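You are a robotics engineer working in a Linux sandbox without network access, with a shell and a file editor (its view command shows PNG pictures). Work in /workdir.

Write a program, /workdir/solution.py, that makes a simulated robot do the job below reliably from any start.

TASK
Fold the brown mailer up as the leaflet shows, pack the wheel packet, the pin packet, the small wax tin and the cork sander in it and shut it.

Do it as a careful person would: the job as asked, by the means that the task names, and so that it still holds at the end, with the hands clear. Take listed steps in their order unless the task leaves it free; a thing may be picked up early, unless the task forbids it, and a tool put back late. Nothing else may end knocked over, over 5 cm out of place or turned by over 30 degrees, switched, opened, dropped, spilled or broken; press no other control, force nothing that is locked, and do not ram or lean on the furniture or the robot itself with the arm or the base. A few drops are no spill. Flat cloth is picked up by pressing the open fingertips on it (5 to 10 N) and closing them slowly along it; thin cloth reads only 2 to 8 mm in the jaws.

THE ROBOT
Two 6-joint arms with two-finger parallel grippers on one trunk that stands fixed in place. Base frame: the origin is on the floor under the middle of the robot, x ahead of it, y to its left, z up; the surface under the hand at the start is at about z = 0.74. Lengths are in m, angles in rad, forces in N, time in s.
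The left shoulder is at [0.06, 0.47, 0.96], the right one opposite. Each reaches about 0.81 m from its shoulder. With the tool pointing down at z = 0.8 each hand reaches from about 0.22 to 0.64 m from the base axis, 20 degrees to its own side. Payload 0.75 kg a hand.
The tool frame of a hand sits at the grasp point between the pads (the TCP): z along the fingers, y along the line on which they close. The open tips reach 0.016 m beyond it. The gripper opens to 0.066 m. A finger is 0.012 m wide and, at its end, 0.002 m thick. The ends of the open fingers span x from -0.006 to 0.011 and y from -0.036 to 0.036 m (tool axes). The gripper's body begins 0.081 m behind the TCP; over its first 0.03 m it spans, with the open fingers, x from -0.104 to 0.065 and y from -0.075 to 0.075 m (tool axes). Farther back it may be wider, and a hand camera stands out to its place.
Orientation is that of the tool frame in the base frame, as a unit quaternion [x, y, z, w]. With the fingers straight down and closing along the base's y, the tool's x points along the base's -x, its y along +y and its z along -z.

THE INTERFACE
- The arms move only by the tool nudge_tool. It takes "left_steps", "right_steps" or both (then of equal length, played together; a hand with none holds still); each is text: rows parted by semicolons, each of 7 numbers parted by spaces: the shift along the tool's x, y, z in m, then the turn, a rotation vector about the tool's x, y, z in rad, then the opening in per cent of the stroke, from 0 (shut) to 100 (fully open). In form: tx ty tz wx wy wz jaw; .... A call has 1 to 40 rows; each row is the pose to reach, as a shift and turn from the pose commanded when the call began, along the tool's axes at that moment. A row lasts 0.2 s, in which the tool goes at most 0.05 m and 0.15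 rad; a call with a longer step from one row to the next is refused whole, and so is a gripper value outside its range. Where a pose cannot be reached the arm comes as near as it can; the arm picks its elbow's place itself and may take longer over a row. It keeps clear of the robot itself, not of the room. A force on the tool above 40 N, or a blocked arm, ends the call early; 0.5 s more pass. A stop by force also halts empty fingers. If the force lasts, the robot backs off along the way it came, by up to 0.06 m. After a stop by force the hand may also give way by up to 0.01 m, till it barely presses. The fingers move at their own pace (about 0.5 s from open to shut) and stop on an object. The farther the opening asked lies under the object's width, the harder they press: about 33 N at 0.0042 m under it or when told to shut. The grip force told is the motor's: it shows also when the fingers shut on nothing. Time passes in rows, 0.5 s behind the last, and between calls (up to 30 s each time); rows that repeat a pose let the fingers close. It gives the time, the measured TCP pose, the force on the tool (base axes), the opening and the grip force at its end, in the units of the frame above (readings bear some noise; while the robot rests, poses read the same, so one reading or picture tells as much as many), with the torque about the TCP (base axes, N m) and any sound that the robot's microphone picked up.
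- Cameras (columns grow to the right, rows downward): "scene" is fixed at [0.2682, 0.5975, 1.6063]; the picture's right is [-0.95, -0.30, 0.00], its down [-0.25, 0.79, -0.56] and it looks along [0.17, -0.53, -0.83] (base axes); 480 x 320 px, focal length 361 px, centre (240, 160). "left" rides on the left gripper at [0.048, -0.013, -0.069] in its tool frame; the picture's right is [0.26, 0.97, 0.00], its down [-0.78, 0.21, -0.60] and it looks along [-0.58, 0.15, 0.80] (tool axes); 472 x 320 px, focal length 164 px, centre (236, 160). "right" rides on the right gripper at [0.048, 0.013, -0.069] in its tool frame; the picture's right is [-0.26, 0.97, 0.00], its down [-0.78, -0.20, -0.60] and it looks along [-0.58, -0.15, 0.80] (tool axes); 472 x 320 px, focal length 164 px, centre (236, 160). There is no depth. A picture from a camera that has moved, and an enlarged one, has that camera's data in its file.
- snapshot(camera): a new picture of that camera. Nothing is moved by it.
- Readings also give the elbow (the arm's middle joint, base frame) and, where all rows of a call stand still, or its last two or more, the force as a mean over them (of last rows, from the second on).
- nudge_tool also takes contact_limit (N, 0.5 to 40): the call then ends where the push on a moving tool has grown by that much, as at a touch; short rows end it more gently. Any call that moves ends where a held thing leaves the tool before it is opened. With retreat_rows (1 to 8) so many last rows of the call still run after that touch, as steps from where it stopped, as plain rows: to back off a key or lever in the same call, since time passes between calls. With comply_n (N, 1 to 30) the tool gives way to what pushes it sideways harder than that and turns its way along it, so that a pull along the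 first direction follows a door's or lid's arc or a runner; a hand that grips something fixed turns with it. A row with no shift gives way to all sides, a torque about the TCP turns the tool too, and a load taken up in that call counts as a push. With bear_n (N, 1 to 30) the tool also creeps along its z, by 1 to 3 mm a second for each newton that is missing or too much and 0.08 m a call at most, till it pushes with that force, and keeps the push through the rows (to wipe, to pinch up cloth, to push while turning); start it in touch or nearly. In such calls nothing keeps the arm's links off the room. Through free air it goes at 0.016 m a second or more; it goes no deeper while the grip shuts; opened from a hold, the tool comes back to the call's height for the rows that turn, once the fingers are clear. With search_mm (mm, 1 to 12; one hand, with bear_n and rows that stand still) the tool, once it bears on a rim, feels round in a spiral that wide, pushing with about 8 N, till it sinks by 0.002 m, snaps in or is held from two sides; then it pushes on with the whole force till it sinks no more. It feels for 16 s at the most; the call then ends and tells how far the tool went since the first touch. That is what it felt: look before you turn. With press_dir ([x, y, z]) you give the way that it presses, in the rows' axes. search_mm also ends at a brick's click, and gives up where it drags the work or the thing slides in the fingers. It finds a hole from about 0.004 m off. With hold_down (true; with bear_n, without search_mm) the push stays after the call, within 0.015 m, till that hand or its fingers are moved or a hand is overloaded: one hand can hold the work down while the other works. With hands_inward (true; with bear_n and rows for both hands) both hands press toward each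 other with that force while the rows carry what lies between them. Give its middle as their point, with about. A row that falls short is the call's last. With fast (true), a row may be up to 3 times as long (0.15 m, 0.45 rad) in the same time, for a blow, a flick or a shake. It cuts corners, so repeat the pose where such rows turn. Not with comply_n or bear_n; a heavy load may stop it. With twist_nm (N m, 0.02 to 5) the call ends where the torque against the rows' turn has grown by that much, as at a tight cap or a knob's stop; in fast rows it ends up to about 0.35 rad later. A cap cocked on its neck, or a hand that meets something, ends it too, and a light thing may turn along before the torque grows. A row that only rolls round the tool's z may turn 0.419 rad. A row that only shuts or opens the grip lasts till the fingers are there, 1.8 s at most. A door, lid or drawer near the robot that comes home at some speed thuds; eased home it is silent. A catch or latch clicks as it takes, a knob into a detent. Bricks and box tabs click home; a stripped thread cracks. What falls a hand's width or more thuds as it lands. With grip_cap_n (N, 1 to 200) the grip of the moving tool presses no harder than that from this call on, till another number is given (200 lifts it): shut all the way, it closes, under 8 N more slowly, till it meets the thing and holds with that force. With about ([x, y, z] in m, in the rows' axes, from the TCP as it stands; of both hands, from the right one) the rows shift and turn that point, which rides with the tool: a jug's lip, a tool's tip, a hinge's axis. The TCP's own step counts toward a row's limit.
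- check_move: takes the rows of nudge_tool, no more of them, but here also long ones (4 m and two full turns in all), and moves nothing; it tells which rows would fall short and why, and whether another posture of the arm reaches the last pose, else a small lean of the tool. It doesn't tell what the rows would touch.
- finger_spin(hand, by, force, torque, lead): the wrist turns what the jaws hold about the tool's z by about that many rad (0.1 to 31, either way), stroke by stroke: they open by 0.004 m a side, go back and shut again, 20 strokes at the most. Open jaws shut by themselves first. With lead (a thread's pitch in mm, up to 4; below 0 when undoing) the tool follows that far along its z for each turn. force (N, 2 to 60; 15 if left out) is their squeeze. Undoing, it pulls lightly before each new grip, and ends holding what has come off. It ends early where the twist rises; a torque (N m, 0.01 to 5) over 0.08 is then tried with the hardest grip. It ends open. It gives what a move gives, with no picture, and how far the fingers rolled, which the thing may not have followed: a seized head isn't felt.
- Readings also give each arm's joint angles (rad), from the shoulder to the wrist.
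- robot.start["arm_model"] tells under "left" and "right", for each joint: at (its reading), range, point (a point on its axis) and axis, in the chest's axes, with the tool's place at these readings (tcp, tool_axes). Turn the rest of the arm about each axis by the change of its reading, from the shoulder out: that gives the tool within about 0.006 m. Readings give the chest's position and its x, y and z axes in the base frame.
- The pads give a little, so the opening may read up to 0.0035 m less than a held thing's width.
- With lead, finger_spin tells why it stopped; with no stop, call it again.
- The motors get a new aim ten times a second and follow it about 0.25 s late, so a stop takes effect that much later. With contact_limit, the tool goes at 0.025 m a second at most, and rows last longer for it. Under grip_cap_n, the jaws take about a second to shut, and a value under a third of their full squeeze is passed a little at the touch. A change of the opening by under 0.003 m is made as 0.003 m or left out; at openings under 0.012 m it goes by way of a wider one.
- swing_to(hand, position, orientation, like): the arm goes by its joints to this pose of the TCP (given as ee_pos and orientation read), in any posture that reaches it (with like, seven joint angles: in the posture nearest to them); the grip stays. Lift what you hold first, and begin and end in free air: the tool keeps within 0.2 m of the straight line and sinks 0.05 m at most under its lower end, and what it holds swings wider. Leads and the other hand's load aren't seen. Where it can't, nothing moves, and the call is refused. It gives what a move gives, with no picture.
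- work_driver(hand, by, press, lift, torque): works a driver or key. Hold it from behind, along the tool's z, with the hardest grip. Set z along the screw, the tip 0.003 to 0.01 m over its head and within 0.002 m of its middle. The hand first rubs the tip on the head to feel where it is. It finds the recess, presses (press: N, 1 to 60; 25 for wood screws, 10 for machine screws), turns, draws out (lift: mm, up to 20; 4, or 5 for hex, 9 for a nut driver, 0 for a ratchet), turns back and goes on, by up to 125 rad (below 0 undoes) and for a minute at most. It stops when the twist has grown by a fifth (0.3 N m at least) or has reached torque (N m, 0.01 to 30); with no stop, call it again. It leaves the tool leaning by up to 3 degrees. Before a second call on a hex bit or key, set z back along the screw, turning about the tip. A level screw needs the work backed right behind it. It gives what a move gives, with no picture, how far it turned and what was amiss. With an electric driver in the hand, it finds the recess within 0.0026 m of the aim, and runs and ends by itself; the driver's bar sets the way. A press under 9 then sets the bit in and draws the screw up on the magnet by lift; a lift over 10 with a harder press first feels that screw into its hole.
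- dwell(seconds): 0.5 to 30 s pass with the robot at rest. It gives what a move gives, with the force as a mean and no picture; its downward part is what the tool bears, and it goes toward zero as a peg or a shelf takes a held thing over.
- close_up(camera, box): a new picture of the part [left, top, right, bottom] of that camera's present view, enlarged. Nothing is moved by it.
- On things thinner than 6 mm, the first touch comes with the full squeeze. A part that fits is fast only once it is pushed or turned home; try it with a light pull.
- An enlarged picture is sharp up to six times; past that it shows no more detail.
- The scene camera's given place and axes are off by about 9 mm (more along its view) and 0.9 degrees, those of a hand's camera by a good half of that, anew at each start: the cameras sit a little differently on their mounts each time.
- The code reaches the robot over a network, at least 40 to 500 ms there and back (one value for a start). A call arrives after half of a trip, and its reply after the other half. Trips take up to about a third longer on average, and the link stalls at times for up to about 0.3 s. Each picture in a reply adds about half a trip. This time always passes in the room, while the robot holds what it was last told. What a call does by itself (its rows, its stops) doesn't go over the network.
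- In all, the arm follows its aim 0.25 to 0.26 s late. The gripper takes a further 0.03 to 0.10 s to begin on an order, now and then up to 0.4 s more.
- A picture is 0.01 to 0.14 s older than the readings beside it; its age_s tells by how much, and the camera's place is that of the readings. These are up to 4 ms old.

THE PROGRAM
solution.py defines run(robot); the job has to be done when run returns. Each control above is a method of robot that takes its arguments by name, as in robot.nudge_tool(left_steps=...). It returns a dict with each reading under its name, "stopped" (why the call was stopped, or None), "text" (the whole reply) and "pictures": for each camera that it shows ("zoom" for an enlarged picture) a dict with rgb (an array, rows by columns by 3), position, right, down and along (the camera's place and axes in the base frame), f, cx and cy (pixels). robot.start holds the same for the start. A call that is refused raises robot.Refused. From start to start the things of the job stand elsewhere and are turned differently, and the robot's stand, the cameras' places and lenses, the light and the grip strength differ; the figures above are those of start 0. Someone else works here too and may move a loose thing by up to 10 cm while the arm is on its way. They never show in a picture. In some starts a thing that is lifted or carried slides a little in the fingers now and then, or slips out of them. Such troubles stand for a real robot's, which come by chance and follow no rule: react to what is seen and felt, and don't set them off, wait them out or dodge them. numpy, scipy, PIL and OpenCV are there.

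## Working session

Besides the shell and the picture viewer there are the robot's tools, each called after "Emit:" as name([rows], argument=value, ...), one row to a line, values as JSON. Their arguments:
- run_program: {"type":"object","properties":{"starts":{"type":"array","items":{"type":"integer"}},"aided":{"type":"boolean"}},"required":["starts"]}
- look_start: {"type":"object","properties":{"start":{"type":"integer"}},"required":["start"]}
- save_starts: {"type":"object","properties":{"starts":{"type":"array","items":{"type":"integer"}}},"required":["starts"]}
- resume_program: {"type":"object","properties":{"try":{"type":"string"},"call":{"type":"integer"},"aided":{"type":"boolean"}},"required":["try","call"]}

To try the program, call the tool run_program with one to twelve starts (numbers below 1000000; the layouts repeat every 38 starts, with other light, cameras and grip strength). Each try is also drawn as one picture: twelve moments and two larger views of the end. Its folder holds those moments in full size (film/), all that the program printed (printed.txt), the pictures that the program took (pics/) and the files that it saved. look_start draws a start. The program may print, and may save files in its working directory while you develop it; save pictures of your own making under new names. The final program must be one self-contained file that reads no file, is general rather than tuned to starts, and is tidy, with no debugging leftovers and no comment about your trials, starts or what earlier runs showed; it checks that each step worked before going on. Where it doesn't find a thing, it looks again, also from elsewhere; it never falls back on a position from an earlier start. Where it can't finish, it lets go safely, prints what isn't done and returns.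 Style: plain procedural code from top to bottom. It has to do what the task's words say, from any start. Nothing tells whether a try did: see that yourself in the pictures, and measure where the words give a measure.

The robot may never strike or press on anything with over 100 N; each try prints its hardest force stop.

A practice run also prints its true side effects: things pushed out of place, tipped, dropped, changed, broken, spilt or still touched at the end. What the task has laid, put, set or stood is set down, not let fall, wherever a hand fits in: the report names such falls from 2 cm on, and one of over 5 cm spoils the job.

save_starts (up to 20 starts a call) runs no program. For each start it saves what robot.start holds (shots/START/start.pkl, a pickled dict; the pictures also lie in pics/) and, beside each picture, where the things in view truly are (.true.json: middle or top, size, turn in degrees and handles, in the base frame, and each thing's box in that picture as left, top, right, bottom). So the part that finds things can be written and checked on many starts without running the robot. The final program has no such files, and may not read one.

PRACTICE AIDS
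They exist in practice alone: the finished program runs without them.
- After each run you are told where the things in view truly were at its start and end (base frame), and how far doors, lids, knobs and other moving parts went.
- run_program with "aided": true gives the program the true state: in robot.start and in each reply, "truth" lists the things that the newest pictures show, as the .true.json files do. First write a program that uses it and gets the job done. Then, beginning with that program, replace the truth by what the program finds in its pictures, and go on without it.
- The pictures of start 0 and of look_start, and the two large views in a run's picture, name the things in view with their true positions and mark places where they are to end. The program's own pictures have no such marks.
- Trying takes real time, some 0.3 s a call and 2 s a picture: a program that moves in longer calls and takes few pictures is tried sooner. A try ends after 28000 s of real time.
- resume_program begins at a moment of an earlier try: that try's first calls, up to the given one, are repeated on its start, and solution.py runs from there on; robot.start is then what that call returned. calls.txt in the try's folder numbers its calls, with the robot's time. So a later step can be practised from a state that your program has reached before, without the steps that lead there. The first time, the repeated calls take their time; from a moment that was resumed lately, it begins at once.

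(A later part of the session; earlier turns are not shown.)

```bash
cd /workdir && cat src/work.py
```

```text
# ---------------------------------------------------------------- handling the card

def named(panel, su):
    """The panel on the side su: -1 is the mailer's left, 1 its right."""
    return panel + ('R' if su > 0 else 'L')


def on_panel(panel, at, angles, off=0):
    """The point off mm beyond a panel's outer face."""
    M, t = fold(angles)[panel]
    return W(*(M @ [*at, -off] + t))


def panel_pose(hold, angles, jaw=0):
    """The fingers on both faces of a panel; hold is its name, a place and a heading on it, and the hand's way round."""
    panel, at, heading, sign = hold
    M = fold(angles)[panel][0]
    return on_panel(panel, at, angles, -CARD / 2), frame(D(*(M @ unit([*heading, 0]))), sign * D(*M[:, 2])), jaw


def toward(azimuth, tilt, su):
    """Tool axes, camera on top, for fingers tilted toward an azimuth (0 inward from the side su, 90 toward the lid)."""
    way = D(-su * np.cos(np.radians(azimuth)), np.sin(np.radians(azimuth)), 0)
    return frame(leaning(way, tilt), np.cross(way, UP))


def approach(pose, out, rise=0.04):
    """Bring the left hand to a pose, the last stretch straight from out."""
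    P, R, jaw = pose
    travel('left', P + out + UP * rise, R, jaw)
    for share, step in ((1, 0.015), (0.45, 0.008), (0, 0.008)):
        go('left', P + out * share, step=step, learn=True)
    if np.linalg.norm(P - tip('left')) > 0.0015:
        go('left', P)


def pinch(thickness):
    if abs(grip('left', 0) - thickness) > 0.6 * thickness:
        raise Trouble('the fingers missed the card')


def lead(points):
    """Lead the card that the left hand grips."""
    if not follow('left', points, holding=True):
        raise Trouble('the card slipped from the fingers')


def let_go(jaw, back=0.05):
    grip('left', jaw)
    away('left', -aim('left')[1][:, 2] * back)


def carry(x, y, yaw, **options):
    """Move the left hand so that the mailer slides with it to this place and heading."""
    (P, R), start = aim('left'), W(0, 0, 0)
    shift, turn = [x, y, TABLE] - start, (yaw - BOX['yaw'] + 180) % 360 - 180
    points = [(start + shift * s + yawed(turn * s) @ (P - start), yawed(turn * s) @ R, S['left']['jaw']) for s in np.arange(1, 9) / 8]
    held = follow('left', points, 0.01, 0.05, holding=True, **options)
    turn = np.degrees(turn_of(aim('left')[1] @ R.T)[2])
    BOX['x'], BOX['y'], _ = aim('left')[0] + yawed(turn) @ (start - P)
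    BOX['yaw'] += turn
    if not held:
        raise Trouble('the mailer slipped from the fingers')


def stands_at(x, y, yaw, near=0.015, degrees=6):
    return np.hypot(BOX['x'] - x, BOX['y'] - y) < near and abs((BOX['yaw'] - yaw + 180) % 360 - 180) < degrees


def hold_down(su, at=(84, -14), jaw=50):
    """Pin the side su with the right hand's open fingertips: on its finished wall, or where it lies flat."""
    if S['right']['pressing'] and S['hold'] == (su, at):
        return
    lift_off('right')
    S['hold'] = su, at
    if BOX[named('outer', su)] > 45:
        P, R = W(su * at[0], at[1], 60), toward(0, 45, su)
    else:
        P, jaw = W(su * 188, 0, CARD), 66
        out = P - shoulder('right')
        R = frame(leaning(out, np.interp(np.hypot(*out[:2]), [0.55, 0.64, 0.72], [5, 28, 47])), np.cross(UP, out))
    travel('left', W(-su * 130, -60, 170), aim('left')[1], S['left']['jaw'])
    travel('right', P + UP * 0.06 + D(su * 0.03, 0, 0), R, jaw)
    land('right', P)
    press('right', 20 if jaw == 66 else 16, hold_down=True)
    look(su=-su)


# ---------------------------------------------------------------- front and back walls

def slide_blank(x):
    """Draw the flat blank to where the left arm has room round it: first aside, then square."""
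    for _ in range(6):
        if stands_at(x, 0.33, -85, 0.025, 10):
            return
        P = W(-186, 0, CARD)
        travel('left', P + UP * 0.05, handy('left', P, -UP, D(0, 1, 0)), 66)
        land('left', P)
        S['left']['pressing'] = True
        aside = BOX['y'] < 0.29
        carry(x, 0.33, BOX['yaw'] if aside else -85, bear_n=6)
        away('left', UP * 0.06)
        look()
    raise Trouble('the blank would not slide into place')


def pinch_roll(ear, sv, failures):
    """Raise a flat ear a little: one fingertip presses behind its crease, the other takes its edge, and the hand rolls."""
    roll, squeeze, give = (34, 5 + failures % 3, 7) if BOX[ear] < 8 else (40, 3 + failures % 3, 10)
    inward, pivot = D(1, 0, 0), W(-81.8, sv * 80, CARD)
    R = handy('left', pivot, -UP, inward)

    def pose(angle, jaw=66):
        M = rotv(D(0, np.radians(angle), 0))
        return pivot - M @ inward * STROKE / 2, M @ R, jaw

    def heights(angle, force):
        bear('left', [pose(angle)] * 3, force)
        return finger('left', -inward)[2], finger('left', inward)[2]

    P, tilted, _ = pose(-5)
    travel('left', P + UP * 0.06, tilted, 66)
    grip('left', 66, squeeze)
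    land('left', P + UP * 0.003)
    pivot += aim('left')[0] - P
    table, angle = heights(-5, 12)[0], 0.5
    outer, inner = heights(angle, 12)
    step = inner - table
    if step > 0.0015:
        for _ in range(4):
            miss = outer - inner + step - 0.0007 + 0.0003 * (failures % 2)  # the outer fingertip is to skim the table
            if abs(miss) < 0.00025:
                break
            angle -= np.clip(0.8 * np.degrees(miss / STROKE), -1.5, 1.5)
            outer, inner = heights(angle, 14)
        gap = grip('left', 43.6, squeeze)
        if gap > 47:
            bear('left', [pose(angle + (roll - angle) * (k / 36) ** 1.6, gap - give) for k in range(1, 37)], 10)
            BOX[ear] += 12
            away('left', UP * 0.008)
            grip('left', 66)
            P, level, _ = pose(5)
            go('left', P + UP * 0.04, level, step=0.006)
    away('left', UP * 0.03)


def take_ear(hold, angles, jaw):
    P, R, _ = panel_pose(hold, angles)
    P[2] = max(P[2], TABLE + 0.009 + jaw / 2000 * abs(R[2, 1]))  # the lower finger must not skim the table
    approach((P, R, jaw), -unit(R[:, 2] * [1, 1, 0]) * 0.035, 0.05)
    pinch(CARD)


def bend(hold, wall, path):
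    """Lead the gripped ear through pairs of angles, its wall's and its own."""
    for a, b in zip(path, path[1:]):
        steps = stages([a, b], int(np.abs(np.subtract(a, b)).max() / 4) + 1)
        lead([panel_pose(hold, {wall: w, hold[0]: e}) for w, e in steps])
        BOX[wall], BOX[hold[0]] = b


def crease_ear(wall, ear, sv, station):
    """Take the raised ear by its faces, set the blank straight by it, and crease it well."""
    hold, level = (ear, (-118, sv * 82), (1, 0), -1), BOX[wall]
    take_ear(hold, {wall: level, ear: 42}, 40)
    carry(*station)
    bend(hold, wall, [(level, 42), (level, 118), (level, 62)])
    let_go(24)
    BOX[ear] = 57


def lift_wall(wall, ear, sv, station):
    """Lever the wall up by its ear, and far enough over that it stays upright."""
    start = BOX[wall], BOX[ear]
    hold = ear, (-104, sv * (97 if BOX[wall] < 45 else 102)), (0.85, -sv * 0.53), sv  # a deep grip to raise it, a long lever to bend it
    take_ear(hold, BOX, 24)
    path = [pair for pair in ((10, 46), (28, 31), (50, 14), (90, 0)) if pair[0] > start[0] + 5]
    bend(hold, wall, [start] + path[:-1])
    carry(*station)
    bend(hold, wall, [(BOX[wall], BOX[ear]), (90, 0), (125, -25), (145, -50)])
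    P, R, _ = panel_pose(hold, {wall: 155, ear: -58})
    for k, force in enumerate((16, 22, 24)):  # dragged the way that the wall folds, the table's friction helps
        bear('left', [(P + D(0, -sv * 0.001 * (8 * k + i), 0), R, 0) for i in range(8)], force)
    settle('left')
    BOX['x'], BOX['y'], _ = W(0, -sv * 16, 0)
    bend(hold, wall, [(145, -50), (125, -25), (97, 0)])
    let_go(24, 0.07)
    BOX[wall] = 83


def raise_wall(wall, flat_station, half_station):
    sv, ear = (1, 'earB') if wall == 'back' else (-1, 'earF')
    enough, failures = 87, 0
    for _ in range(20):
        if BOX[wall] > enough:
            return
        if BOX[ear + 'L'] + 0.8 * BOX[wall] > 47 or BOX[wall] > 45:
            lift_wall(wall, ear + 'L', sv, half_station)
            enough -= 2.5
            look(wall, ear + 'L', ear + 'R')
            continue
        before = BOX[ear + 'L']
        if before > 21:
            crease_ear(wall, ear + 'L', sv, flat_station)
        else:
            pinch_roll(ear + 'L', sv, failures)
        look(ear + 'L')
        failures = 0 if BOX[ear + 'L'] > before + 5 else failures + 1
    raise Trouble('the %s wall would not stand' % wall)


# ---------------------------------------------------------------- ears and side walls

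def back_ear_pose(su, angle):
    """The shut fingertips behind the back ear."""
    ear = named('earB', su)
    P = on_panel(ear, (su * 130, 72), {'back': BOX['back'], ear: angle}, 4.5)
    return P, toward(np.interp(angle, [70, 160], [0, 65]), np.interp(angle, [30, 90], [44, 38]), su), 0


def front_ear_pose(su, angle):
    """One fingertip outside the front wall, the other outside its ear."""
    ear = named('earF', su)
    angles, off = {'front': BOX['front'], ear: angle}, 9 * np.cos(np.radians(angle / 2))
    a = on_panel('front', (su * np.interp(angle, [60, 115], [75, 51]), -86), angles, 1.4 * off)
    b = on_panel(ear, (su * 131, -86), angles, off)
    return (a + b) / 2, frame(leaning(D(0, 1, 0), np.interp(angle, [0, 120], [12, 0])), b - a), np.linalg.norm(a - b) * 1000


def fold_ears(su):
    back, front = named('earB', su), named('earF', su)
    for _ in range(4):
        if min(BOX[back], BOX[front]) > 65:
            return
        hold_down(-su)
        if BOX[back] <= 65:
            start = min(BOX[back], 0) - 15
            approach(back_ear_pose(su, start), D(su * 0.05, -0.05 * np.tan(np.radians(start)), 0.04))
            follow('left', [back_ear_pose(su, e) for e in [*np.arange(start, 166, 5), *range(150, 69, -10)]])
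            away('left', -aim('left')[1][:, 2] * 0.07)
            BOX[back] = 85
        if BOX[front] <= 65:
            start = min(BOX[front], 0) - 5
            approach(front_ear_pose(su, start), D(0, -0.012, 0), 0.06)
            follow('left', [front_ear_pose(su, e) for e in [*np.arange(start, 167, 4), *range(150, 69, -10)]])
            away('left', UP * 0.07)
            BOX[front] = 86
        look(back, front, su=su)
    raise Trouble('the ears would not stay in')


def tipped_pose(su, wall, angle, drop=0):
    """The grip on the front wall while the mailer is tipped over its crease on the side su."""
    P, R, _ = panel_pose(('front', (-su * 30, -100), (su * 0.64, 0.77), 1), {'front': wall})
    M, pivot = rotv(D(0, su * np.radians(angle), 0)), W(su * 93.3, 0, CARD / 2)
    return pivot + M @ (P - pivot) - UP * drop, M @ R, 0


def start_side(su, station):
    """Tip the mailer onto its side, so that the table creases the outer wall and a finger gets under it."""
    outer = named('outer', su)
    for _ in range(4):
        if BOX[outer] > 20 and stands_at(*station):
            return
        park('right')
        look(su=su)
        wall = BOX['front']
        P, R, _ = tipped_pose(su, wall, 0)
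        approach((P, R, 40), -R[:, 2] * 0.04)
        pinch(CARD)
        if BOX[outer] <= 20:
            lead([tipped_pose(su, wall, e, 0.002 * min(1, e / 20)) for e in range(4, 81, 4)])
            BOX[outer] = 35
            lead([tipped_pose(su, wall, e) for e in range(76, -1, -4)])
        lead([tipped_pose(su, 91, 0)])
        carry(*station)
        let_go(26)
        look(outer, su=su)
    raise Trouble('the outer wall would not rise')


def set_upright(su):
    """Bring the back wall upright by its ear, so that the ear lies low enough for the side wall to roll over it."""
    hold = named('earB', su), (su * 118, 97), (-su * 0.55, -0.83), -su
    P, R, _ = panel_pose(hold, BOX)
    approach((P, R, 30), -R[:, 2] * 0.04)
    pinch(CARD)
    bend(hold, 'back', [(BOX['back'], BOX[hold[0]]), (96, 88), (90, 88)])
    let_go(24)


WRAP = [  # outer wall, top strip, inner wall; the hand's lean toward the front; its place on the inner wall
    (22, 0, 0, 15, 25, 42), (50, 2, 2, 18, 28, 42), (75, 4, 4, 22, 32, 42), (90, 14, 12, 26, 36, 42),
    (90, 45, 12, 32, 40, 42), (90, 65, 12, 38, 42, 42), (90, 90, 15, 42, 42, 40), (90, 90, 45, 45, 42, 38)]


def astride(su, inner_tip, tilt, lean, gap, jaw):
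    """The hand over the side wall with its inner fingertip at a place of the mailer's frame."""
    tilt, lean = np.radians([tilt, lean])
    y, z = np.array([-su * np.cos(tilt), 0, np.sin(tilt)]), np.array([-su * np.sin(tilt), np.tan(lean), -np.cos(tilt)])
    return W(*(inner_tip - y * gap / 2)), frame(D(*z), D(*y) * -su), jaw


def wrap_pose(su, outer, top, inner, lean, v, r):
    """One fingertip on the inner wall, the other finger behind the outer wall."""
    side = [named(panel, su) for panel in ('outer', 'top', 'inner')]
    curl = max(0, BOX[side[1]] + BOX[side[2]] - 12 - top - inner)  # left by an earlier roll
    outer = max(outer, BOX[side[0]] - 15)
    tilt = np.interp(outer + top + inner + curl, [83, 116, 147, 167, 195, 225], [48, 46, 40, 32, 18, 2])
    M, t = fold(dict(zip(side, (outer, top, inner + curl))))[side[2]]
    b = M @ [su * (158 + r), v, 0] + t
    gap = (96 + 58 * np.cos(np.radians(outer)) - su * b[0]) / np.cos(np.radians(tilt)) + np.interp(inner, [12, 55], [10, 0])
    return astride(su, b, tilt, lean, np.clip(gap, 12, 66), np.clip(gap, 12, 66))


def squeeze_pose(su, tilt, lean, z, spare):
    """The fingers on both faces of the double wall, spare mm wider than it."""
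    shut = 9 + max(0, (60 - z) * np.tan(np.radians(-tilt - 7.5)))
    return astride(su, np.array([su * 85.5, 42, z]), tilt, lean, shut - spare, shut + spare)


def roll_side(su):
    """Raise the outer wall and roll the inner wall over the ears."""
    approach(wrap_pose(su, *WRAP[0]), D(su * 0.035, 0, 0.015), 0.06)
    follow('left', [wrap_pose(su, *row) for row in stages(WRAP, 5)])
    BOX.update({named('outer', su): 90, named('top', su): 80, named('inner', su): 100})


def squeeze_side(su):
    """Squeeze the double wall shut, so tilted that the inner finger lifts the tabs over the base; then rock it down."""
    clicks = S['clicks']
    follow('left', [squeeze_pose(su, -11, 45, 25, 15)], 0.004, 0.04)
    grip('left', S['left']['jaw'], 20)
    follow('left', [squeeze_pose(su, -11, 45, 25 + (15 - spare) / 4, spare) for spare in range(14, -5, -1)])
    grip('left', 0, 20)
    rock = [(*squeeze_pose(su, tilt, 50 + tilt / 2, 28, 0)[:2], 0) for tilt in range(-11, 4)]
    follow('left', rock)
    for k, push in enumerate((12, 18, 18, 22, 22, 24, 24)):  # rocking inward, the inner finger draws its wall down
        press('left', push, rock[::-1] if k % 2 == 0 else rock)
        if S['clicks'] > clicks:
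            break
    grip('left', 24)
    away('left', UP * 0.07 - aim('left')[1][:, 2] * 0.03)


def press_tabs(su, v):
    P = W(su * 89, v, 62)
    travel('left', P + UP * 0.05, handy('left', P, leaning(D(0, 1, 0), 5 + max(0, v + 30)), D(0, 1, 0)), 0)
    land('left', P)
    for force in (12, 22):
        press('left', force)
    away('left', UP * 0.06)


def finish_side(su, station):
    """Roll the side wall over and press it until both tabs have clicked into the base."""
    outer, inner = named('outer', su), named('inner', su)
    clicks = S.setdefault(named('clicks', su), S['clicks'])
    for tries in range(8):
        if S['clicks'] >= clicks + 2:
            break
        if tries:
            look(outer, inner, su=su)
        if BOX[outer] <= 75 and not stands_at(*station, 0.025, 9):
            start_side(su, station)
        hold_down(-su)
        if BOX[outer] <= 75:
            if BOX['back'] < 82:
                set_upright(su)
            roll_side(su)
            squeeze_side(su)
        elif tries % 3:
            press_tabs(su, 25 * (tries % 3) - 55)
        else:
            approach(squeeze_pose(su, 0, 45, 28, 40), UP * 0.05, 0.02)
            squeeze_side(su)
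    else:
        raise Trouble('the tabs would not click home')
    LOCKED.update(['front', 'back'], [named(panel, su) for panel in ('outer', 'top', 'inner', 'earF', 'earB')])
    BOX.update(dict.fromkeys(LOCKED, 89.5))
    look(su=su)
    hold_down(-su)
    press_tabs(su, -30)
    look(su=su)


def move_mailer(su, *stations):
    """Slide the mailer through the stations by its finished wall on the side su."""
    for _ in range(4):
        if stands_at(*stations[-1]):
            return
        park('right')
        look(su=su)
        approach((W(su * 90, -18, 34), frame(leaning(D(0, 1, 0), 6), D(1, 0, 0)), 36), UP * 0.04)
        pinch(9)
        for station in stations:
            if station is stations[-1] or not stands_at(*stations[-1], 1, 100):
                carry(*station)
        grip('left', 36)
        away('left', UP * 0.07)
        look(su=su)
    raise Trouble('the mailer would not slide into place')
```

```bash
cd /workdir && cat src/roam.py src/main.py
```

```text
# ---------------------------------------------------------------- moving about and looking

def face_points():
    """Points spread over every panel, with the panel's number."""
    rows = []
    for k, outline in enumerate(OUTLINES):
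        low, high = outline.min(0), outline.max(0)
        rows += [(k, u, v, CARD / 2) for u in np.arange(low[0] + 6, high[0], 10) for v in np.arange(low[1] + 6, high[1], 10)
                 if cv2.pointPolygonTest(np.float32(outline[:, :2]), (u, v), False) > 0]
    rows = np.array(rows)
    return np.r_[rows[:, 0].astype(int), RIM_PANEL], np.r_[rows[:, 1:], RIM]


FACE_PANEL, FACE = face_points()


def balls(h, q, jaw):
    """The middles and radii of balls that enclose the hand and the forearm."""
    parts = [(0, s * (jaw / 2 + y), -z, r) for s in (1, -1) for y, z, r in ((2, 4, 5), (5, 16, 10), (9, 33, 15), (13, 53, 20), (16, 75, 25))]
    parts += [(0, y, -102, 21) for y in (-60, -30, 0, 30, 60)]
    parts += [(50, -13 * SIDE[h], -99, 21), (-10, 0, -132, 32), (-52, 0, -134, 28), (-90, 0, -134, 30), (0, 0, -175, 40), (0, 0, -216, 42)]
    parts = np.array(parts) / 1000
    P, R = tip_pose(h, q)
    X = P + parts[:, :3] @ R.T
    elbow = shoulder(h) + UPPER * (rotv(UP * -SIDE[h] * q[0]) @ rotv([0, q[1] + BEND, 0]))[:, 2]
    return np.r_[X, np.linspace(X[-1], elbow, 6)[1:]], np.r_[parts[:, 3], [0.045] * 5]


def surroundings(h, but=None):
    """What an arm has to keep clear of: the mailer and the goods as points, and the other arm as balls."""
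    M, t = (np.array(part)[FACE_PANEL] for part in zip(*placed()))
    points = [np.einsum('nij,nj->ni', M, FACE) + t]
    for name, (place, yaw) in THINGS.items():
        if name != but:
            face = np.stack(np.meshgrid(*[np.linspace(-0.5, 0.5, 7)] * 2, [0]), -1).reshape(-1, 3) * GOODS[name] / 1000
            points.append(place + face @ yawed(yaw).T)
    other = 'right' if h == 'left' else 'left'
    return cKDTree(np.vstack(points)), balls(other, S[other]['q'], S[other]['jaw'])


def room(h, q, jaw, around):
    """The least distance of the arm from the mailer, the goods, the other arm, the table, the robot's stand and the leaflet."""
    tree, (others, radii) = around
    X, r = balls(h, q, jaw)
    height = X[:, 2] - TABLE
    gaps = [tree.query(X)[0], (np.linalg.norm(X[:, None] - others, axis=2) - radii).min(1) - 0.02, height,
            np.maximum(X[:, 0] - 0.18, X[:, 2] - 0.835), 0.61 - X[:, 0] + 0.3 * height]
    return (np.min(gaps, axis=0) - r).min()


def upright(R):
    axis = np.cross(R[:, 2], -UP)
    return rotv(axis / (np.linalg.norm(axis) + 1e-9) * np.arccos(np.clip(-R[2, 2], -1, 1))) @ R


def travel(h, P, R, jaw):
    """Take the hand through free air to a pose, by the first of some ways that keeps clear of everything."""
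    start, goal = S[h]['want'], reading_for(h, P, R)
    if goal is None:
        raise Trouble('the %s arm cannot reach %s' % (h, np.round(P, 3)))
    around, wide = surroundings(h), max(jaw, S[h]['jaw'])
    need = [min(0.025, room(h, q, wide, around) - 0.002) for q in (start, goal)]

    def stops(P, R):
        yield None
        for rise, axes in ((0.04, R), (0.09, upright(R)), (0.17, upright(R))):
            for aside in (0, D(0, -0.07, 0), unit((P - W(0, 30, 0)) * [1, 1, 0]) * 0.07):
                if easy(h, P + UP * rise + aside, axes):
                    yield reading_for(h, P + UP * rise + aside, axes)

    ways = [[start] + [q for q in (a, b) if q is not None] + [goal] for a in stops(*aim(h)) for b in stops(P, R)]
    ways.sort(key=lambda way: np.linalg.norm(np.diff(way, axis=0) * [3, 3, 3, 1, 1, 0.5], axis=1).sum() + 0.1 * len(way))
    best, ends = (-9, None), [aim(h)[0], P]
    for way in ways:
        rows, spare = [q for a, b in zip(way, way[1:]) for q in sweep(h, a, b) + [b]], 9
        for q in rows:
            asked = min(0.025, *[n + 0.25 * np.linalg.norm(tip_pose(h, q)[0] - end) for n, end in zip(need, ends)])
            spare = min(spare, room(h, q, wide, around) - asked)
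            if spare < best[0]:
                break
        if spare > best[0]:
            best = spare, rows
        if spare > 0:
            break
    play(h, [(q, jaw) for q in best[1][:-1]], learn=True)


def lift_off(h):
    if S[h]['pressing']:
        settle(h)
        away(h, UP * 0.035)


def park(h):
    """Take the hand out of the other's way."""
    lift_off(h)
    P = np.array([0.33, 0.58, 0.98]) if h == 'left' else np.array([0.35, -0.35, 0.95])
    if np.linalg.norm(aim(h)[0] - P) > 0.02:
        travel(h, P, frame(-UP, np.cross(UP, P - shoulder(h))), S[h]['jaw'])


def snapshot(h):
    call('dwell', seconds=0.5)
    return as_view(h, call('snapshot', camera=h)['pictures'][h])


def gaze(h, target, way, tilt, distance, spins=range(-150, 151, 30)):
    """A view of the target, looking as nearly as the arm can along the level way; a list of one, or none."""
    a, options = S[h], []
    for aside, steeper, farther in np.ndindex(5, 3, 2):
        d = leaning(yawed(20 * (aside - 2)) @ way, tilt - 10 * steeper)
        for spin in spins:
            R = frame(d, np.cross(UP, target - shoulder(h))) @ yawed(spin * SIDE[h]) @ frame(a['ray'], [0, 1, 0]).T
            P = target - d * (distance + 0.05 * farther) + R @ (TIP - a['lens'])
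            if easy(h, P, R):
                q = reading_for(h, P, R)
                options.append((abs(aside - 2) + steeper + farther + 0.3 * np.abs(q - a['want']).max(), q))
    around = surroundings(h)
    for _, q in sorted(options, key=lambda option: option[0]):
        if room(h, q, 66, around) > 0.03:
            travel(h, *tip_pose(h, q), 66)
            return [snapshot(h)]
    return []


def fits(views, share):
    seen, wrong = agreement(views)
    return seen > 40 * len(views) and wrong < share * seen


ROUND = {  # azimuth from the arm's own direction, tilt, distance and spin of the views that calibrate each arm
    'left': [(-30, 40, 0.38, -150), (-30, 40, 0.38, 90), (0, 17, 0.42, 0), (-120, 40, 0.26, -150), (90, 40, 0.26, -30),
             (-60, 40, 0.32, -60), (0, 40, 0.26, 60), (120, 20, 0.26, 90), (-90, 40, 0.26, 60), (60, 40, 0.26, -120)],
    'right': [(30, 40, 0.32, 30), (-30, 40, 0.26, -30), (0, 40, 0.38, -120), (-60, 40, 0.38, -150), (0, 40, 0.38, 150), (30, 20, 0.38, 150)]}


def survey(h, target, some):
    return [view for azimuth, tilt, distance, spin in some
            for view in gaze(h, target, yawed(azimuth * SIDE[h]) @ (target - shoulder(h)), tilt, distance, [spin])]


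def table_edge(views):
    """How far ahead the table surely begins."""
    for x in np.arange(0.16, 0.32, 0.005):
        if bare(views, np.linspace([x, -0.3, TABLE], [x, 0.6, TABLE], 90)).mean() > 0.3:
            break
    return x + 0.008


def calibrate():
    """Find the flat blank, and from it the errors of the joints' readings and of the cameras' mounts."""
    place = [(BOX, 'x', 0.05), (BOX, 'y', 0.05), (BOX, 'yaw', 10)]
    errors = {h: [(S[h]['off'], k, s) for k, s in enumerate((0.02, 0.012, 0.012, 0.07, 0.03, 0.05))]
              + [(S[h]['mount'], k, 0.007) for k in range(6)] for h in SIDE}
    for x, y in ((0.37, 0.2), (0.37, 0.3), (0.35, 0.1), (0.37, 0.2)):
        park('right')
        views, guesses = survey('left', np.array([x, y, TABLE]), ROUND['left'][:3]), []
        for yaw in range(-180, 180, 30):
            BOX.update(x=x, y=y, yaw=yaw)
            S['left']['off'][:] = S['left']['mount'][:] = 0
            climb(views, [(BOX, 'x', 0.06), (BOX, 'y', 0.06), (BOX, 'yaw', 12)], 3)
            refine(views, place + errors['left'][:6], (20, 12, 8, 5, 3))
            guesses.append((np.subtract(*agreement(views)), dict(BOX), S['left']['off'].copy()))
        score, box, S['left']['off'][:] = max(guesses, key=lambda guess: guess[0])
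        BOX.update(box)
        if score < 100:
            continue
        target = np.clip(W(0, 30, 0), [0.33, 0.14, 0], [0.40, 0.26, 1])
        views += survey('left', target, ROUND['left'][3:])
        refine(views, place + errors['left'], (16, 12, 8, 5, 3, 2))
        park('left')
        more = survey('right', target - [0, 0.1, 0], ROUND['right'])
        park('right')
        refine(more, errors['right'], (24, 24, 16, 12, 8, 5, 3, 2))
        refine(views + more, place + errors['left'] + errors['right'], (3, 2, 2, 2))
        if len(more) > 3 and sum(not fits([view], 0.3) for view in views + more) < 3:
            S['edge'] = table_edge(views + more)
            return
    raise Trouble('the flat mailer was not found')


def scan(views, name, expected):
    """Give a crease the angle that suits the views best; tells by how many pixels that beats quite other angles."""
    angles, scores = np.array([a for a in expected + np.arange(-120, 121, 6) if -70 < a < 130]), []
    for BOX[name] in angles:
        scores.append(overlap(views))
    best = np.argmax(scores - 0.4 * len(views) * np.abs(angles - expected))
    BOX[name] = angles[best]
    return scores[best] - np.max(scores, where=np.abs(angles - angles[best]) > 25, initial=-1e9)


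def fit_mailer(views, loose):
    """Fit the mailer's place and creases to the views; the loose creases may be far from what is expected."""
    expected = dict(BOX)
    place = [(BOX, 'x', 0.016), (BOX, 'y', 0.016), (BOX, 'yaw', 6)]
    free = [name for name in CREASES if name not in LOCKED]
    loose, walls = [name for name in loose if name in free], [name for name in ('front', 'back') if name in free and BOX[name] > 20]
    climb(views, place, 3)
    for _ in range(2):
        margins = [scan(views, name, expected[name]) for name in loose]
        climb(views, place + [(BOX, name, 6) for name in walls], 3)
    refine(views, place + [(BOX, name, 10 if name in loose else 2) for name in free])
    return fits(views, 0.15) and (len(views) > 2 or min(margins, default=99) > 60)


def look(*loose, su=-1):
    """Find the mailer anew, mainly from its side su, with the angles of the loose creases."""
    expected, views = dict(BOX), []
    distance = 0.33 if BOX['back'] > 30 and BOX['lid'] < 60 else 0.27
    for way, farther in (((0, 1), 0), ((-su, 0), 0), ((su, 0), 0), ((-su, 1), 0.1), ((su, 1), 0.1), ((-su, -1), 0.1)):
        views = views[-2:] + gaze('left', W(su * 40, 0, 20), D(*way, 0), 35, distance + farther)
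        for doubts in (loose, CREASES)[:len(views) - 1]:
            if fit_mailer(views, doubts):
                return
            BOX.update(expected)
    raise Trouble('the mailer was not found again')


# ---------------------------------------------------------------- the job

def draw_back(h):
    if room(h, S[h]['q'], S[h]['jaw'], surroundings(h)) < 0.02:
        grip(h, min(66, S[h]['gap'] * 1000 + 12))
        away(h, UP * 0.02 - aim(h)[1][:, 2] * 0.05)


def free_hands():
    """Let go of the card and take both hands out of the way."""
    for h in SIDE:
        for move in (settle, draw_back, park):
            try:
                move(h)
            except Trouble as trouble:
                print('While drawing the %s hand back: %s' % (h, trouble))


def steps():
    first, second, packing, last = (0.41, 0.31, -124), (0.39, 0.24, 75), (0.39, 0.34, 75), (0.40, 0.23, -88)
    x = np.clip(BOX['x'] - 0.03, 0.31, 0.39)  # drawn no nearer to the leaflet than it lay
    return [('slide the blank into place', slide_blank, x),
            ('raise the back wall', raise_wall, 'back', (x, 0.32, -88), (0.40, 0.31, -100)),
            ('raise the front wall', raise_wall, 'front', (0.40, 0.31, -112), (0.40, 0.31, -112)),
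            ('fold the left ears in', fold_ears, -1),
            ('raise the left outer wall', start_side, -1, first),
            ('roll the left inner wall over', finish_side, -1, first),
            ('turn the mailer round', move_mailer, -1, (0.43, 0.30, 145), second),
            ('fold the right ears in', fold_ears, 1),
            ('raise the right outer wall', start_side, 1, second),
            ('roll the right inner wall over', finish_side, 1, second),
            ('make room beside the mailer', move_mailer, 1, packing),
            *[('pack the ' + name, pack, name) for name in SPOTS],
            ('bring the mailer back', move_mailer, 1, second),
            ('fold the right wing', fold_wing, 1),
            ('turn the mailer back', move_mailer, -1, (0.43, 0.28, -10), last),
            ('fold the left wing', fold_wing, -1),
            ('fold the flap', crease_flap),
            ('shut the lid', shut_lid)]


def attempt(step, *args):
    """Do a step; after trouble, draw back, look again and go on from what is found."""
    for again in range(5):
        try:
            if again:
                look(*CREASES)
            step(*args)
            return True
        except Trouble as trouble:
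            print('Trouble:', trouble)
            free_hands()
    return False


def run(robot):
    begin(robot)
    try:
        calibrate()
    except Trouble as trouble:
        print('Nothing is done:', trouble)
        return
    job = steps()
    while job and attempt(*job[0][1:]):
        job.pop(0)
    free_hands()
    print('Not done: ' + '; '.join(step[0] for step in job) if job else 'The mailer is folded, packed and shut.')
```

```bash
cd /workdir && cat src/lid.py src/pack.py src/goods.py
```

```text
# ---------------------------------------------------------------- wings, flap and lid

def across(a, b, z):
    """The hand pointing along z, one fingertip at b and the other over or under a."""
    d = a - b
    d = d - UP * (d @ z) / z[2]
    return b + d / 2, frame(z, -d), np.linalg.norm(d) * 1000


def lid_angles(**angles):
    return {'back': BOX['back'], 'lid': BOX['lid'], **angles}


def twist_pose(su, angle, loose=0):
    """One finger in front of the lid, the other behind the wing."""
    wing = named('wing', su)
    angles = lid_angles(**{wing: angle})
    a = on_panel('lid', (su * np.interp(angle, [0, 40], [64, 55]), 185), angles, -10 - loose)
    b = on_panel(wing, (su * 116, 186), angles, np.interp(angle, [0, 90], [13, 3]) + loose)
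    return across(a, b, leaning(D(-su * 0.5, 1, 0), 24))


def wing_pose(su, angle):
    """One finger behind the lid, the other outside the wing."""
    wing = named('wing', su)
    angles, off = lid_angles(**{wing: angle}), 8 * np.cos(np.radians(angle / 2))
    a, b = on_panel('lid', (su * 56, 190), angles, off), on_panel(wing, (su * 112, 190), angles, off)
    return across(a, b, unit(D(-su * np.interp(angle, [40, 110], [0.25, 0.45]), -np.interp(angle, [40, 150], [0.24, 0]), -1)))


def fold_wing(su):
    """Twist the wing half way in, then squeeze it flat onto the lid, so that it springs back square."""
    wing = named('wing', su)
    for _ in range(5):
        if BOX[wing] > 82:
            return
        hold_down(-su)
        if BOX[wing] < 35:
            approach(twist_pose(su, 0, 10), D(su * 0.05, 0, 0), 0.02)
            follow('left', [twist_pose(su, e) for e in range(0, 116, 5)] + [twist_pose(su, e, 3) for e in range(100, 39, -10)])
            away('left', UP * 0.045 + D(0, -0.015, 0))
            away('left', D(su * 0.08, 0, 0))
            BOX[wing] = 55
        else:
            approach(wing_pose(su, 35), D(su * 0.02, 0.025, 0), 0.02)
            follow('left', [wing_pose(su, e) for e in [*range(40, 173, 3), *range(160, 59, -10)]])
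            away('left', D(su * 0.05, 0.03, 0.03))
            BOX[wing] = 92
        look(wing, su=su)
    raise Trouble('a wing would not stay in')


def crease_pose(lid, flap, jaw=0):
    """The fingers along the flap, their tips near its crease."""
    return panel_pose(('flap', (0, 238), (0, -1), -1), lid_angles(lid=lid, flap=flap), jaw)


def crease_flap():
    for _ in range(4):
        if BOX['flap'] > 42:
            return
        hold_down(1, (88, -32), 30)
        start = BOX['lid'], BOX['flap']
        approach(crease_pose(*start, 40), D(-0.1, 0, 0), 0.02)
        pinch(CARD)
        lead([crease_pose(*row) for row in stages([start, (-6, max(20, start[1])), (-14, 60), (-16, 112)], 10)])
        grip('left', 20)
        follow('left', [crease_pose(*row, 24) for row in stages([(-16, 112), (-3, 55)], 10)])
        away('left', -aim('left')[1][:, 2] * 0.06)
        BOX['flap'] = 54
        look('lid', 'flap')
    raise Trouble('the flap would not stay bent')


def flap_pose(lid, flap, tilt):
    """One fingertip on the flap, the other on the lid or behind it."""
    angles = lid_angles(lid=lid, flap=flap)
    b = on_panel('flap', (0, 254.3), angles, 0.5)
    R = frame(leaning(D(0, 1, 0), tilt), D(0, 1, 0))
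    normal = D(*fold(angles)['lid'][0][:, 2])
    gap = min(56, 1000 * (on_panel('lid', (0, 200), angles, 0.5) - b) @ normal / (R[:, 1] @ normal) + np.interp(flap, [40, 95], [20, 0]))
    return b + R[:, 1] * gap / 2000, R, gap


def shutting_pose(lid, v, z):
    """One fingertip on the lid, the other clear of the flap and the front wall."""
    a, b = on_panel('lid', (0, 194), lid_angles(lid=lid), 0.5), W(0, v, z)
    return (a + b) / 2, frame(np.cross(a - b, D(1, 0, 0)), a - b), np.linalg.norm(a - b) * 1000


FOLD_IN = [(-3, 35, -18), (4, 60, -20), (12, 85, -24), (14, 105, -20), (14, 125, -13), (16, 125, -11)]  # lid, flap, the hand's tilt
LOWER = [(52, 125, 24), (62, 125, 33), (69, 120, 38)]
SHUT = [(69, -44, 69), (73, -60, 70), (80, -78, 66), (87, -83, 60)]  # lid, and the place of the outer fingertip


def tuck_flap():
    """Squeeze the flap toward the lid and bring the lid down, so that the flap enters behind the front wall."""
    hold_down(1, (88 if BOX['lid'] < 15 else 94, -32), 30)
    path = np.array(FOLD_IN, float)
    if BOX['lid'] > 8:
        path[:2, 1] = 50, 75
        path += np.outer(np.maximum(0, min(BOX['lid'], 48) + np.array([-4, 2, 4, 4, 0, 0]) - path[:, 0]), [1, 0, 1])
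    P, R, jaw = flap_pose(*path[0])
    approach((P, R, jaw), -R[:, 2] * 0.03, 0.03)
    follow('left', [flap_pose(*row) for row in stages(path, 6)])
    BOX.update(lid=path[-1, 0], flap=120)
    park('right')
    follow('left', [flap_pose(*row) for row in stages([path[-1]] + LOWER, 6)])
    lower = UP * (aim('left')[0] - tip('left'))  # by which the lid holds the hand back
    follow('left', [(P + lower, R, jaw) for P, R, jaw in [flap_pose(*LOWER[-1])] * 4 + [shutting_pose(*row) for row in stages(SHUT, 5)]])
    away('left', D(0, 0.02, 0.07))
    BOX.update(lid=85, flap=92)


def press_lid():
    P = W(0, -38, 62)
    R = handy('left', P, leaning(D(0, 1, 0), 5), D(1, 0, 0))
    travel('left', P + UP * 0.08, R, 40)
    follow('left', [(P + UP * z, R, 40) for z in np.arange(0.05, 0.001, -0.003)])
    press('left', 12)
    away('left', UP * 0.08)
    BOX.update(lid=90, flap=90)


def shut_lid():
    """The lid springs half open unless the flap is inside the front wall."""
    for _ in range(6):
        tucked = BOX['lid'] > 60
        if tucked:
            press_lid()
        else:
            tuck_flap()
        look('lid', 'flap')
        if tucked and BOX['lid'] > 86:
            return
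    raise Trouble('the lid would not stay shut')


# ---------------------------------------------------------------- packing

SPOTS = {  # where each thing goes in the mailer, and the tilt that keeps the hand off the lid
    'small wax tin': (34, 24, 28), 'pin packet': (-26, 27, 28), 'wheel packet': (-29.5, -18, 4), 'cork sander': (31.5, -17, 4)}


def bare_share(views, middle, radii):
    """How much of some rings round middle shows the bare table."""
    return bare(views, middle + np.array([(r * np.cos(a), r * np.sin(a), 0) for r in radii for a in np.arange(0, 6.28, 0.2)])).mean()


def in_mailer(place):
    u, v, _ = (place - W(0, 4, 0)) @ box_frame()[1] * 1000
    return abs(u) < 71 and abs(v) < 43


def spot_thing(h, name, middle, radius, distance):
    """Look for a thing round middle from three sides; notes its place if it is there."""
    park('right' if h == 'left' else 'left')
    views = [view for turn in (0, 80, -80) for view in gaze(h, middle, yawed(turn) @ (middle - shoulder(h)), 20, distance)]
    if not views:
        return False
    top = TABLE + GOODS[name][2] / 1000
    _, place, yaw = max((match_thing(views, name, np.array([*middle[:2], top + z]), radius, range(0, 180, 10), 2) for z in (0, BOARD)),
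                        key=lambda match: match[0])
    place[2] = top + (CARD / 1000 if in_mailer(place) else 0 if bare_share(views, place, [0.04]) > 0.55 else BOARD)
    score, place, yaw = match_thing(views, name, place, 10, yaw + np.arange(-9, 10, 1.5), 1)
    rival = {'cork sander': 'small wax tin', 'small wax tin': 'cork sander'}.get(name)
    if score < 0.35 or rival and match_thing(views, rival, place, 14, range(0, 180, 10), 1)[0] > score:
        return False
    THINGS[name] = place, yaw
    return True


def find_thing(name):
    """Look where the thing was last, or else all over the table."""
    for wide in (None, (0.4, -0.13), (0.38, 0.15), (0.4, -0.3), (0.38, 0.33), (0.4, -0.05)):
        if wide and not spot_thing('left' if wide[1] > 0.05 else 'right', name, np.array([*wide, TABLE]), 200, 0.32):
            continue
        if name in THINGS:
            place = THINGS.pop(name)[0]
            if spot_thing('left' if place[1] > 0.05 else 'right', name, place, 120, 0.23):
                return
    raise Trouble('the %s was not found' % name)


def grip_point(name):
    return THINGS[name][0] - UP * (GOODS[name][2] - 9) / 1000


def route(h, name, R0, ahead, P1, R1, width):
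    """The poses that carry a thing from where it lies by way of ahead to P1, or None if the arm can't do that."""
    P0, turn = grip_point(name), turn_of(R1 @ R0.T)
    start = np.array([*P0[:2], max(ahead[2], P0[2] + 0.02)])
    points = [(P0, R0)] + [(start + (ahead - start) * s, rotv(turn * s) @ R0) for s in np.linspace(0, 1, 25)] + [(P1, R1)]
    if not all(easy(h, *point) for point in points) or room(h, reading_for(h, P0, R0), min(66, width + 14), surroundings(h, name)) < 0.001:
        return None
    return [(*point, 0) for point in points]


def route_in(name):
    """How the left hand can put the thing into the mailer: gripped end to end, which will be along the mailer."""
    (u, v, tilt), (length, width, _) = SPOTS[name], GOODS[name]
    R1 = frame(leaning(D(0, 1, 0), tilt), D(1, 0, 0))
    turn = (THINGS[name][1] - BOX['yaw'] + 90) % 180 - 90
    for turn in (0, 40, -40, 80, -80) if length == width else (turn, turn - 180 * np.sign(turn)):
        points = route('left', name, yawed(turn) @ R1, W(u, min(v - 25 * (tilt > 10), 0), 82), W(u, v, CARD + 8.5), R1, length)
        if points:
            return points, length
    return None


def route_over(name):
    """How the right hand can bring the thing to a bare place that the left hand reaches."""
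    views = gaze('right', np.array([0.37, 0.1, TABLE]), np.array([0.5, 1, 0]), 30, 0.28)
    spots = [np.array([x, y, TABLE]) for y in (0.12, 0.14, 0.1, 0.16) for x in (0.35, 0.33, 0.37, 0.31, 0.39, 0.41)]
    spots = [spot for spot in spots if views and bare_share(views, spot, [0.015, 0.03, 0.045]) > 0.97]
    (length, width, _), yaw = GOODS[name], THINGS[name][1]
    for tilt in (10, 20, 0, 30):
        for closing in (90, -90, 0, 180):
            for spot in spots:
                for lean, heading in [(lean, BOX['yaw'] + k) for lean in (90, -90) for k in (0, 180, 30, 210, -30, 150)]:
                    R0 = frame(leaning(yawed(yaw + closing + lean)[:, 0], tilt), yawed(yaw + closing)[:, 0])
                    R1, across_it = yawed(heading - yaw) @ R0, width if closing % 180 else length
                    points = easy('right', spot, R1) and route('right', name, R0, spot + UP * 0.053, spot + UP * 0.0085, R1, across_it)
                    if points:
                        return points, across_it
    raise Trouble('the %s is out of reach' % name)


def move_thing(h, name, points, width):
    """Pick the thing up, carry it through the points and set it down. Gives False if it wasn't there or slipped."""
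    (place, yaw), (P, R, _) = THINGS[name], points[0]
    park('right' if h == 'left' else 'left')
    travel(h, P - R[:, 2] * 0.05, R, min(66, width + 20))
    score, seen, _ = match_thing([snapshot(h)], name, place, 30, yaw + np.arange(-6, 7, 3), 1)
    if score < 0.2 or np.linalg.norm(seen - place) > 0.007:
        return False
    go(h, P - R[:, 2] * 0.02, step=0.015, learn=True)
    go(h, P, jaw=min(66, width + 14), step=0.008)
    held = abs(grip(h, 0, 18) - width + 1.5) < 4
    if held:
        held = follow(h, points[1:-1], 0.02, holding=True) and follow(h, points[-1:], 0.008, holding=True) and abs(S[h]['gap'] * 1000 - width + 1.5) < 4
    P1, R1 = aim(h)
    THINGS[name] = np.array([*P1[:2], points[-1][0][2] + 0.009]), yaw + np.degrees(turn_of(R1 @ R.T)[2])
    grip(h, min(66, width + 6), 18)
    away(h, -R1[:, 2] * 0.08)
    return held


def pack(name):
    for _ in range(9):
        find_thing(name)
        if in_mailer(THINGS[name][0]):
            return
        if not route_in(name):
            move_thing('right', name, *route_over(name))
            continue
        move_thing('left', name, *route_in(name))
        look()
    raise Trouble('the %s would not go in' % name)


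# ---------------------------------------------------------------- finding the goods

GOODS = {'small wax tin': (40, 40, 17), 'pin packet': (56, 22, 18), 'wheel packet': (52, 36, 18), 'cork sander': (48, 26, 18)}
THINGS = {}  # for each that has been found: the middle of its top face, and its heading
BOARD = 0.016


def plan(views, name, X, grain):
    """The views laid onto the level grid X: the direction of edges (doubled, as complex numbers) and the thing's colour."""
    edges, colour, count = 0, 0, 0
    for view in views:
        at, axes = camera(view)
        px = pixels(view, (X - at) @ axes).astype(np.float32)
        rgb = cv2.remap(view['rgb'], px[..., 0], px[..., 1], cv2.INTER_LINEAR)
        shown = cv2.erode(cv2.remap(view['table'], px[..., 0], px[..., 1], cv2.INTER_NEAREST), np.ones((3, 3)))
        down, across = np.gradient(np.sqrt(rgb), grain, axis=(0, 1))
        slope = across + 1j * down
        edges = edges + shown * (slope ** 2).sum(2) / ((np.abs(slope) ** 2).sum(2) + 0.3 ** 2)
        r, g, b = np.log(rgb + 10).transpose(2, 0, 1)
        like = {'wheel packet': b - g, 'pin packet': r - g - np.abs(g - b)}.get(name, np.minimum(g - b, 2 * (r - g) + 0.1))
        colour, count = colour + shown * np.clip(like / 0.3, 0, 1), count + shown
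    count = np.maximum(count, len(views) / 2)
    return edges / count, np.float32(colour / count)


def match_thing(views, name, middle, radius, yaws, grain):
    """The best match of the thing's top face in the level plane through middle: its score, place and heading."""
    steps = np.arange(-radius - 34, radius + 34.1, grain) / 1000
    X = middle + np.stack(np.broadcast_arrays(steps[None], steps[:, None], 0), -1)
    edges, colour = plan(views, name, X, grain)
    allowed = (np.abs(X - middle).max(-1) <= radius / 1000) & (X[..., 0] < 0.6)
    length, width, _ = GOODS[name]
    grid = np.arange(-int(34 / grain), int(34 / grain) + 1) * grain
    best, glare = (0, middle, yaws[0]), 0.7 * (len(views) == 1)  # a single view may show no colour for glare
    for yaw in yaws if length != width else [0]:
        z = (grid[None] + 1j * grid[:, None]) * np.exp(-1j * np.radians(yaw))
        a, b = np.abs(z.real) - length / 2, np.abs(z.imag) - width / 2
        out, normal = (np.abs(z) - 18.5, z ** 2 / (np.abs(z) ** 2 + 1e-9)) if length == width else (np.maximum(a, b), np.sign(a - b))
        normal = normal * np.exp(2j * np.radians(yaw))
        score = np.clip(cv2.filter2D(colour, -1, (out < -3) / (out < -3).sum()) / 0.35, glare, 1) * allowed
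        for side in ((a > b) & (z.real > 0), (a > b) & (z.real < 0), (a <= b) & (z.imag > 0), (a <= b) & (z.imag < 0)):
            rim = side * np.exp(-(out / max(1, grain)) ** 2)
            kernel = rim * normal / rim.sum()
            fit = sum(cv2.filter2D(np.float32(part(edges)), -1, part(kernel)) for part in (np.real, np.imag))
            score = score * np.clip(fit + 0.05, 0, 1) ** 0.25
        if score.max() > best[0]:
            best = score.max(), X[np.unravel_index(score.argmax(), score.shape)], yaw
    return best
```

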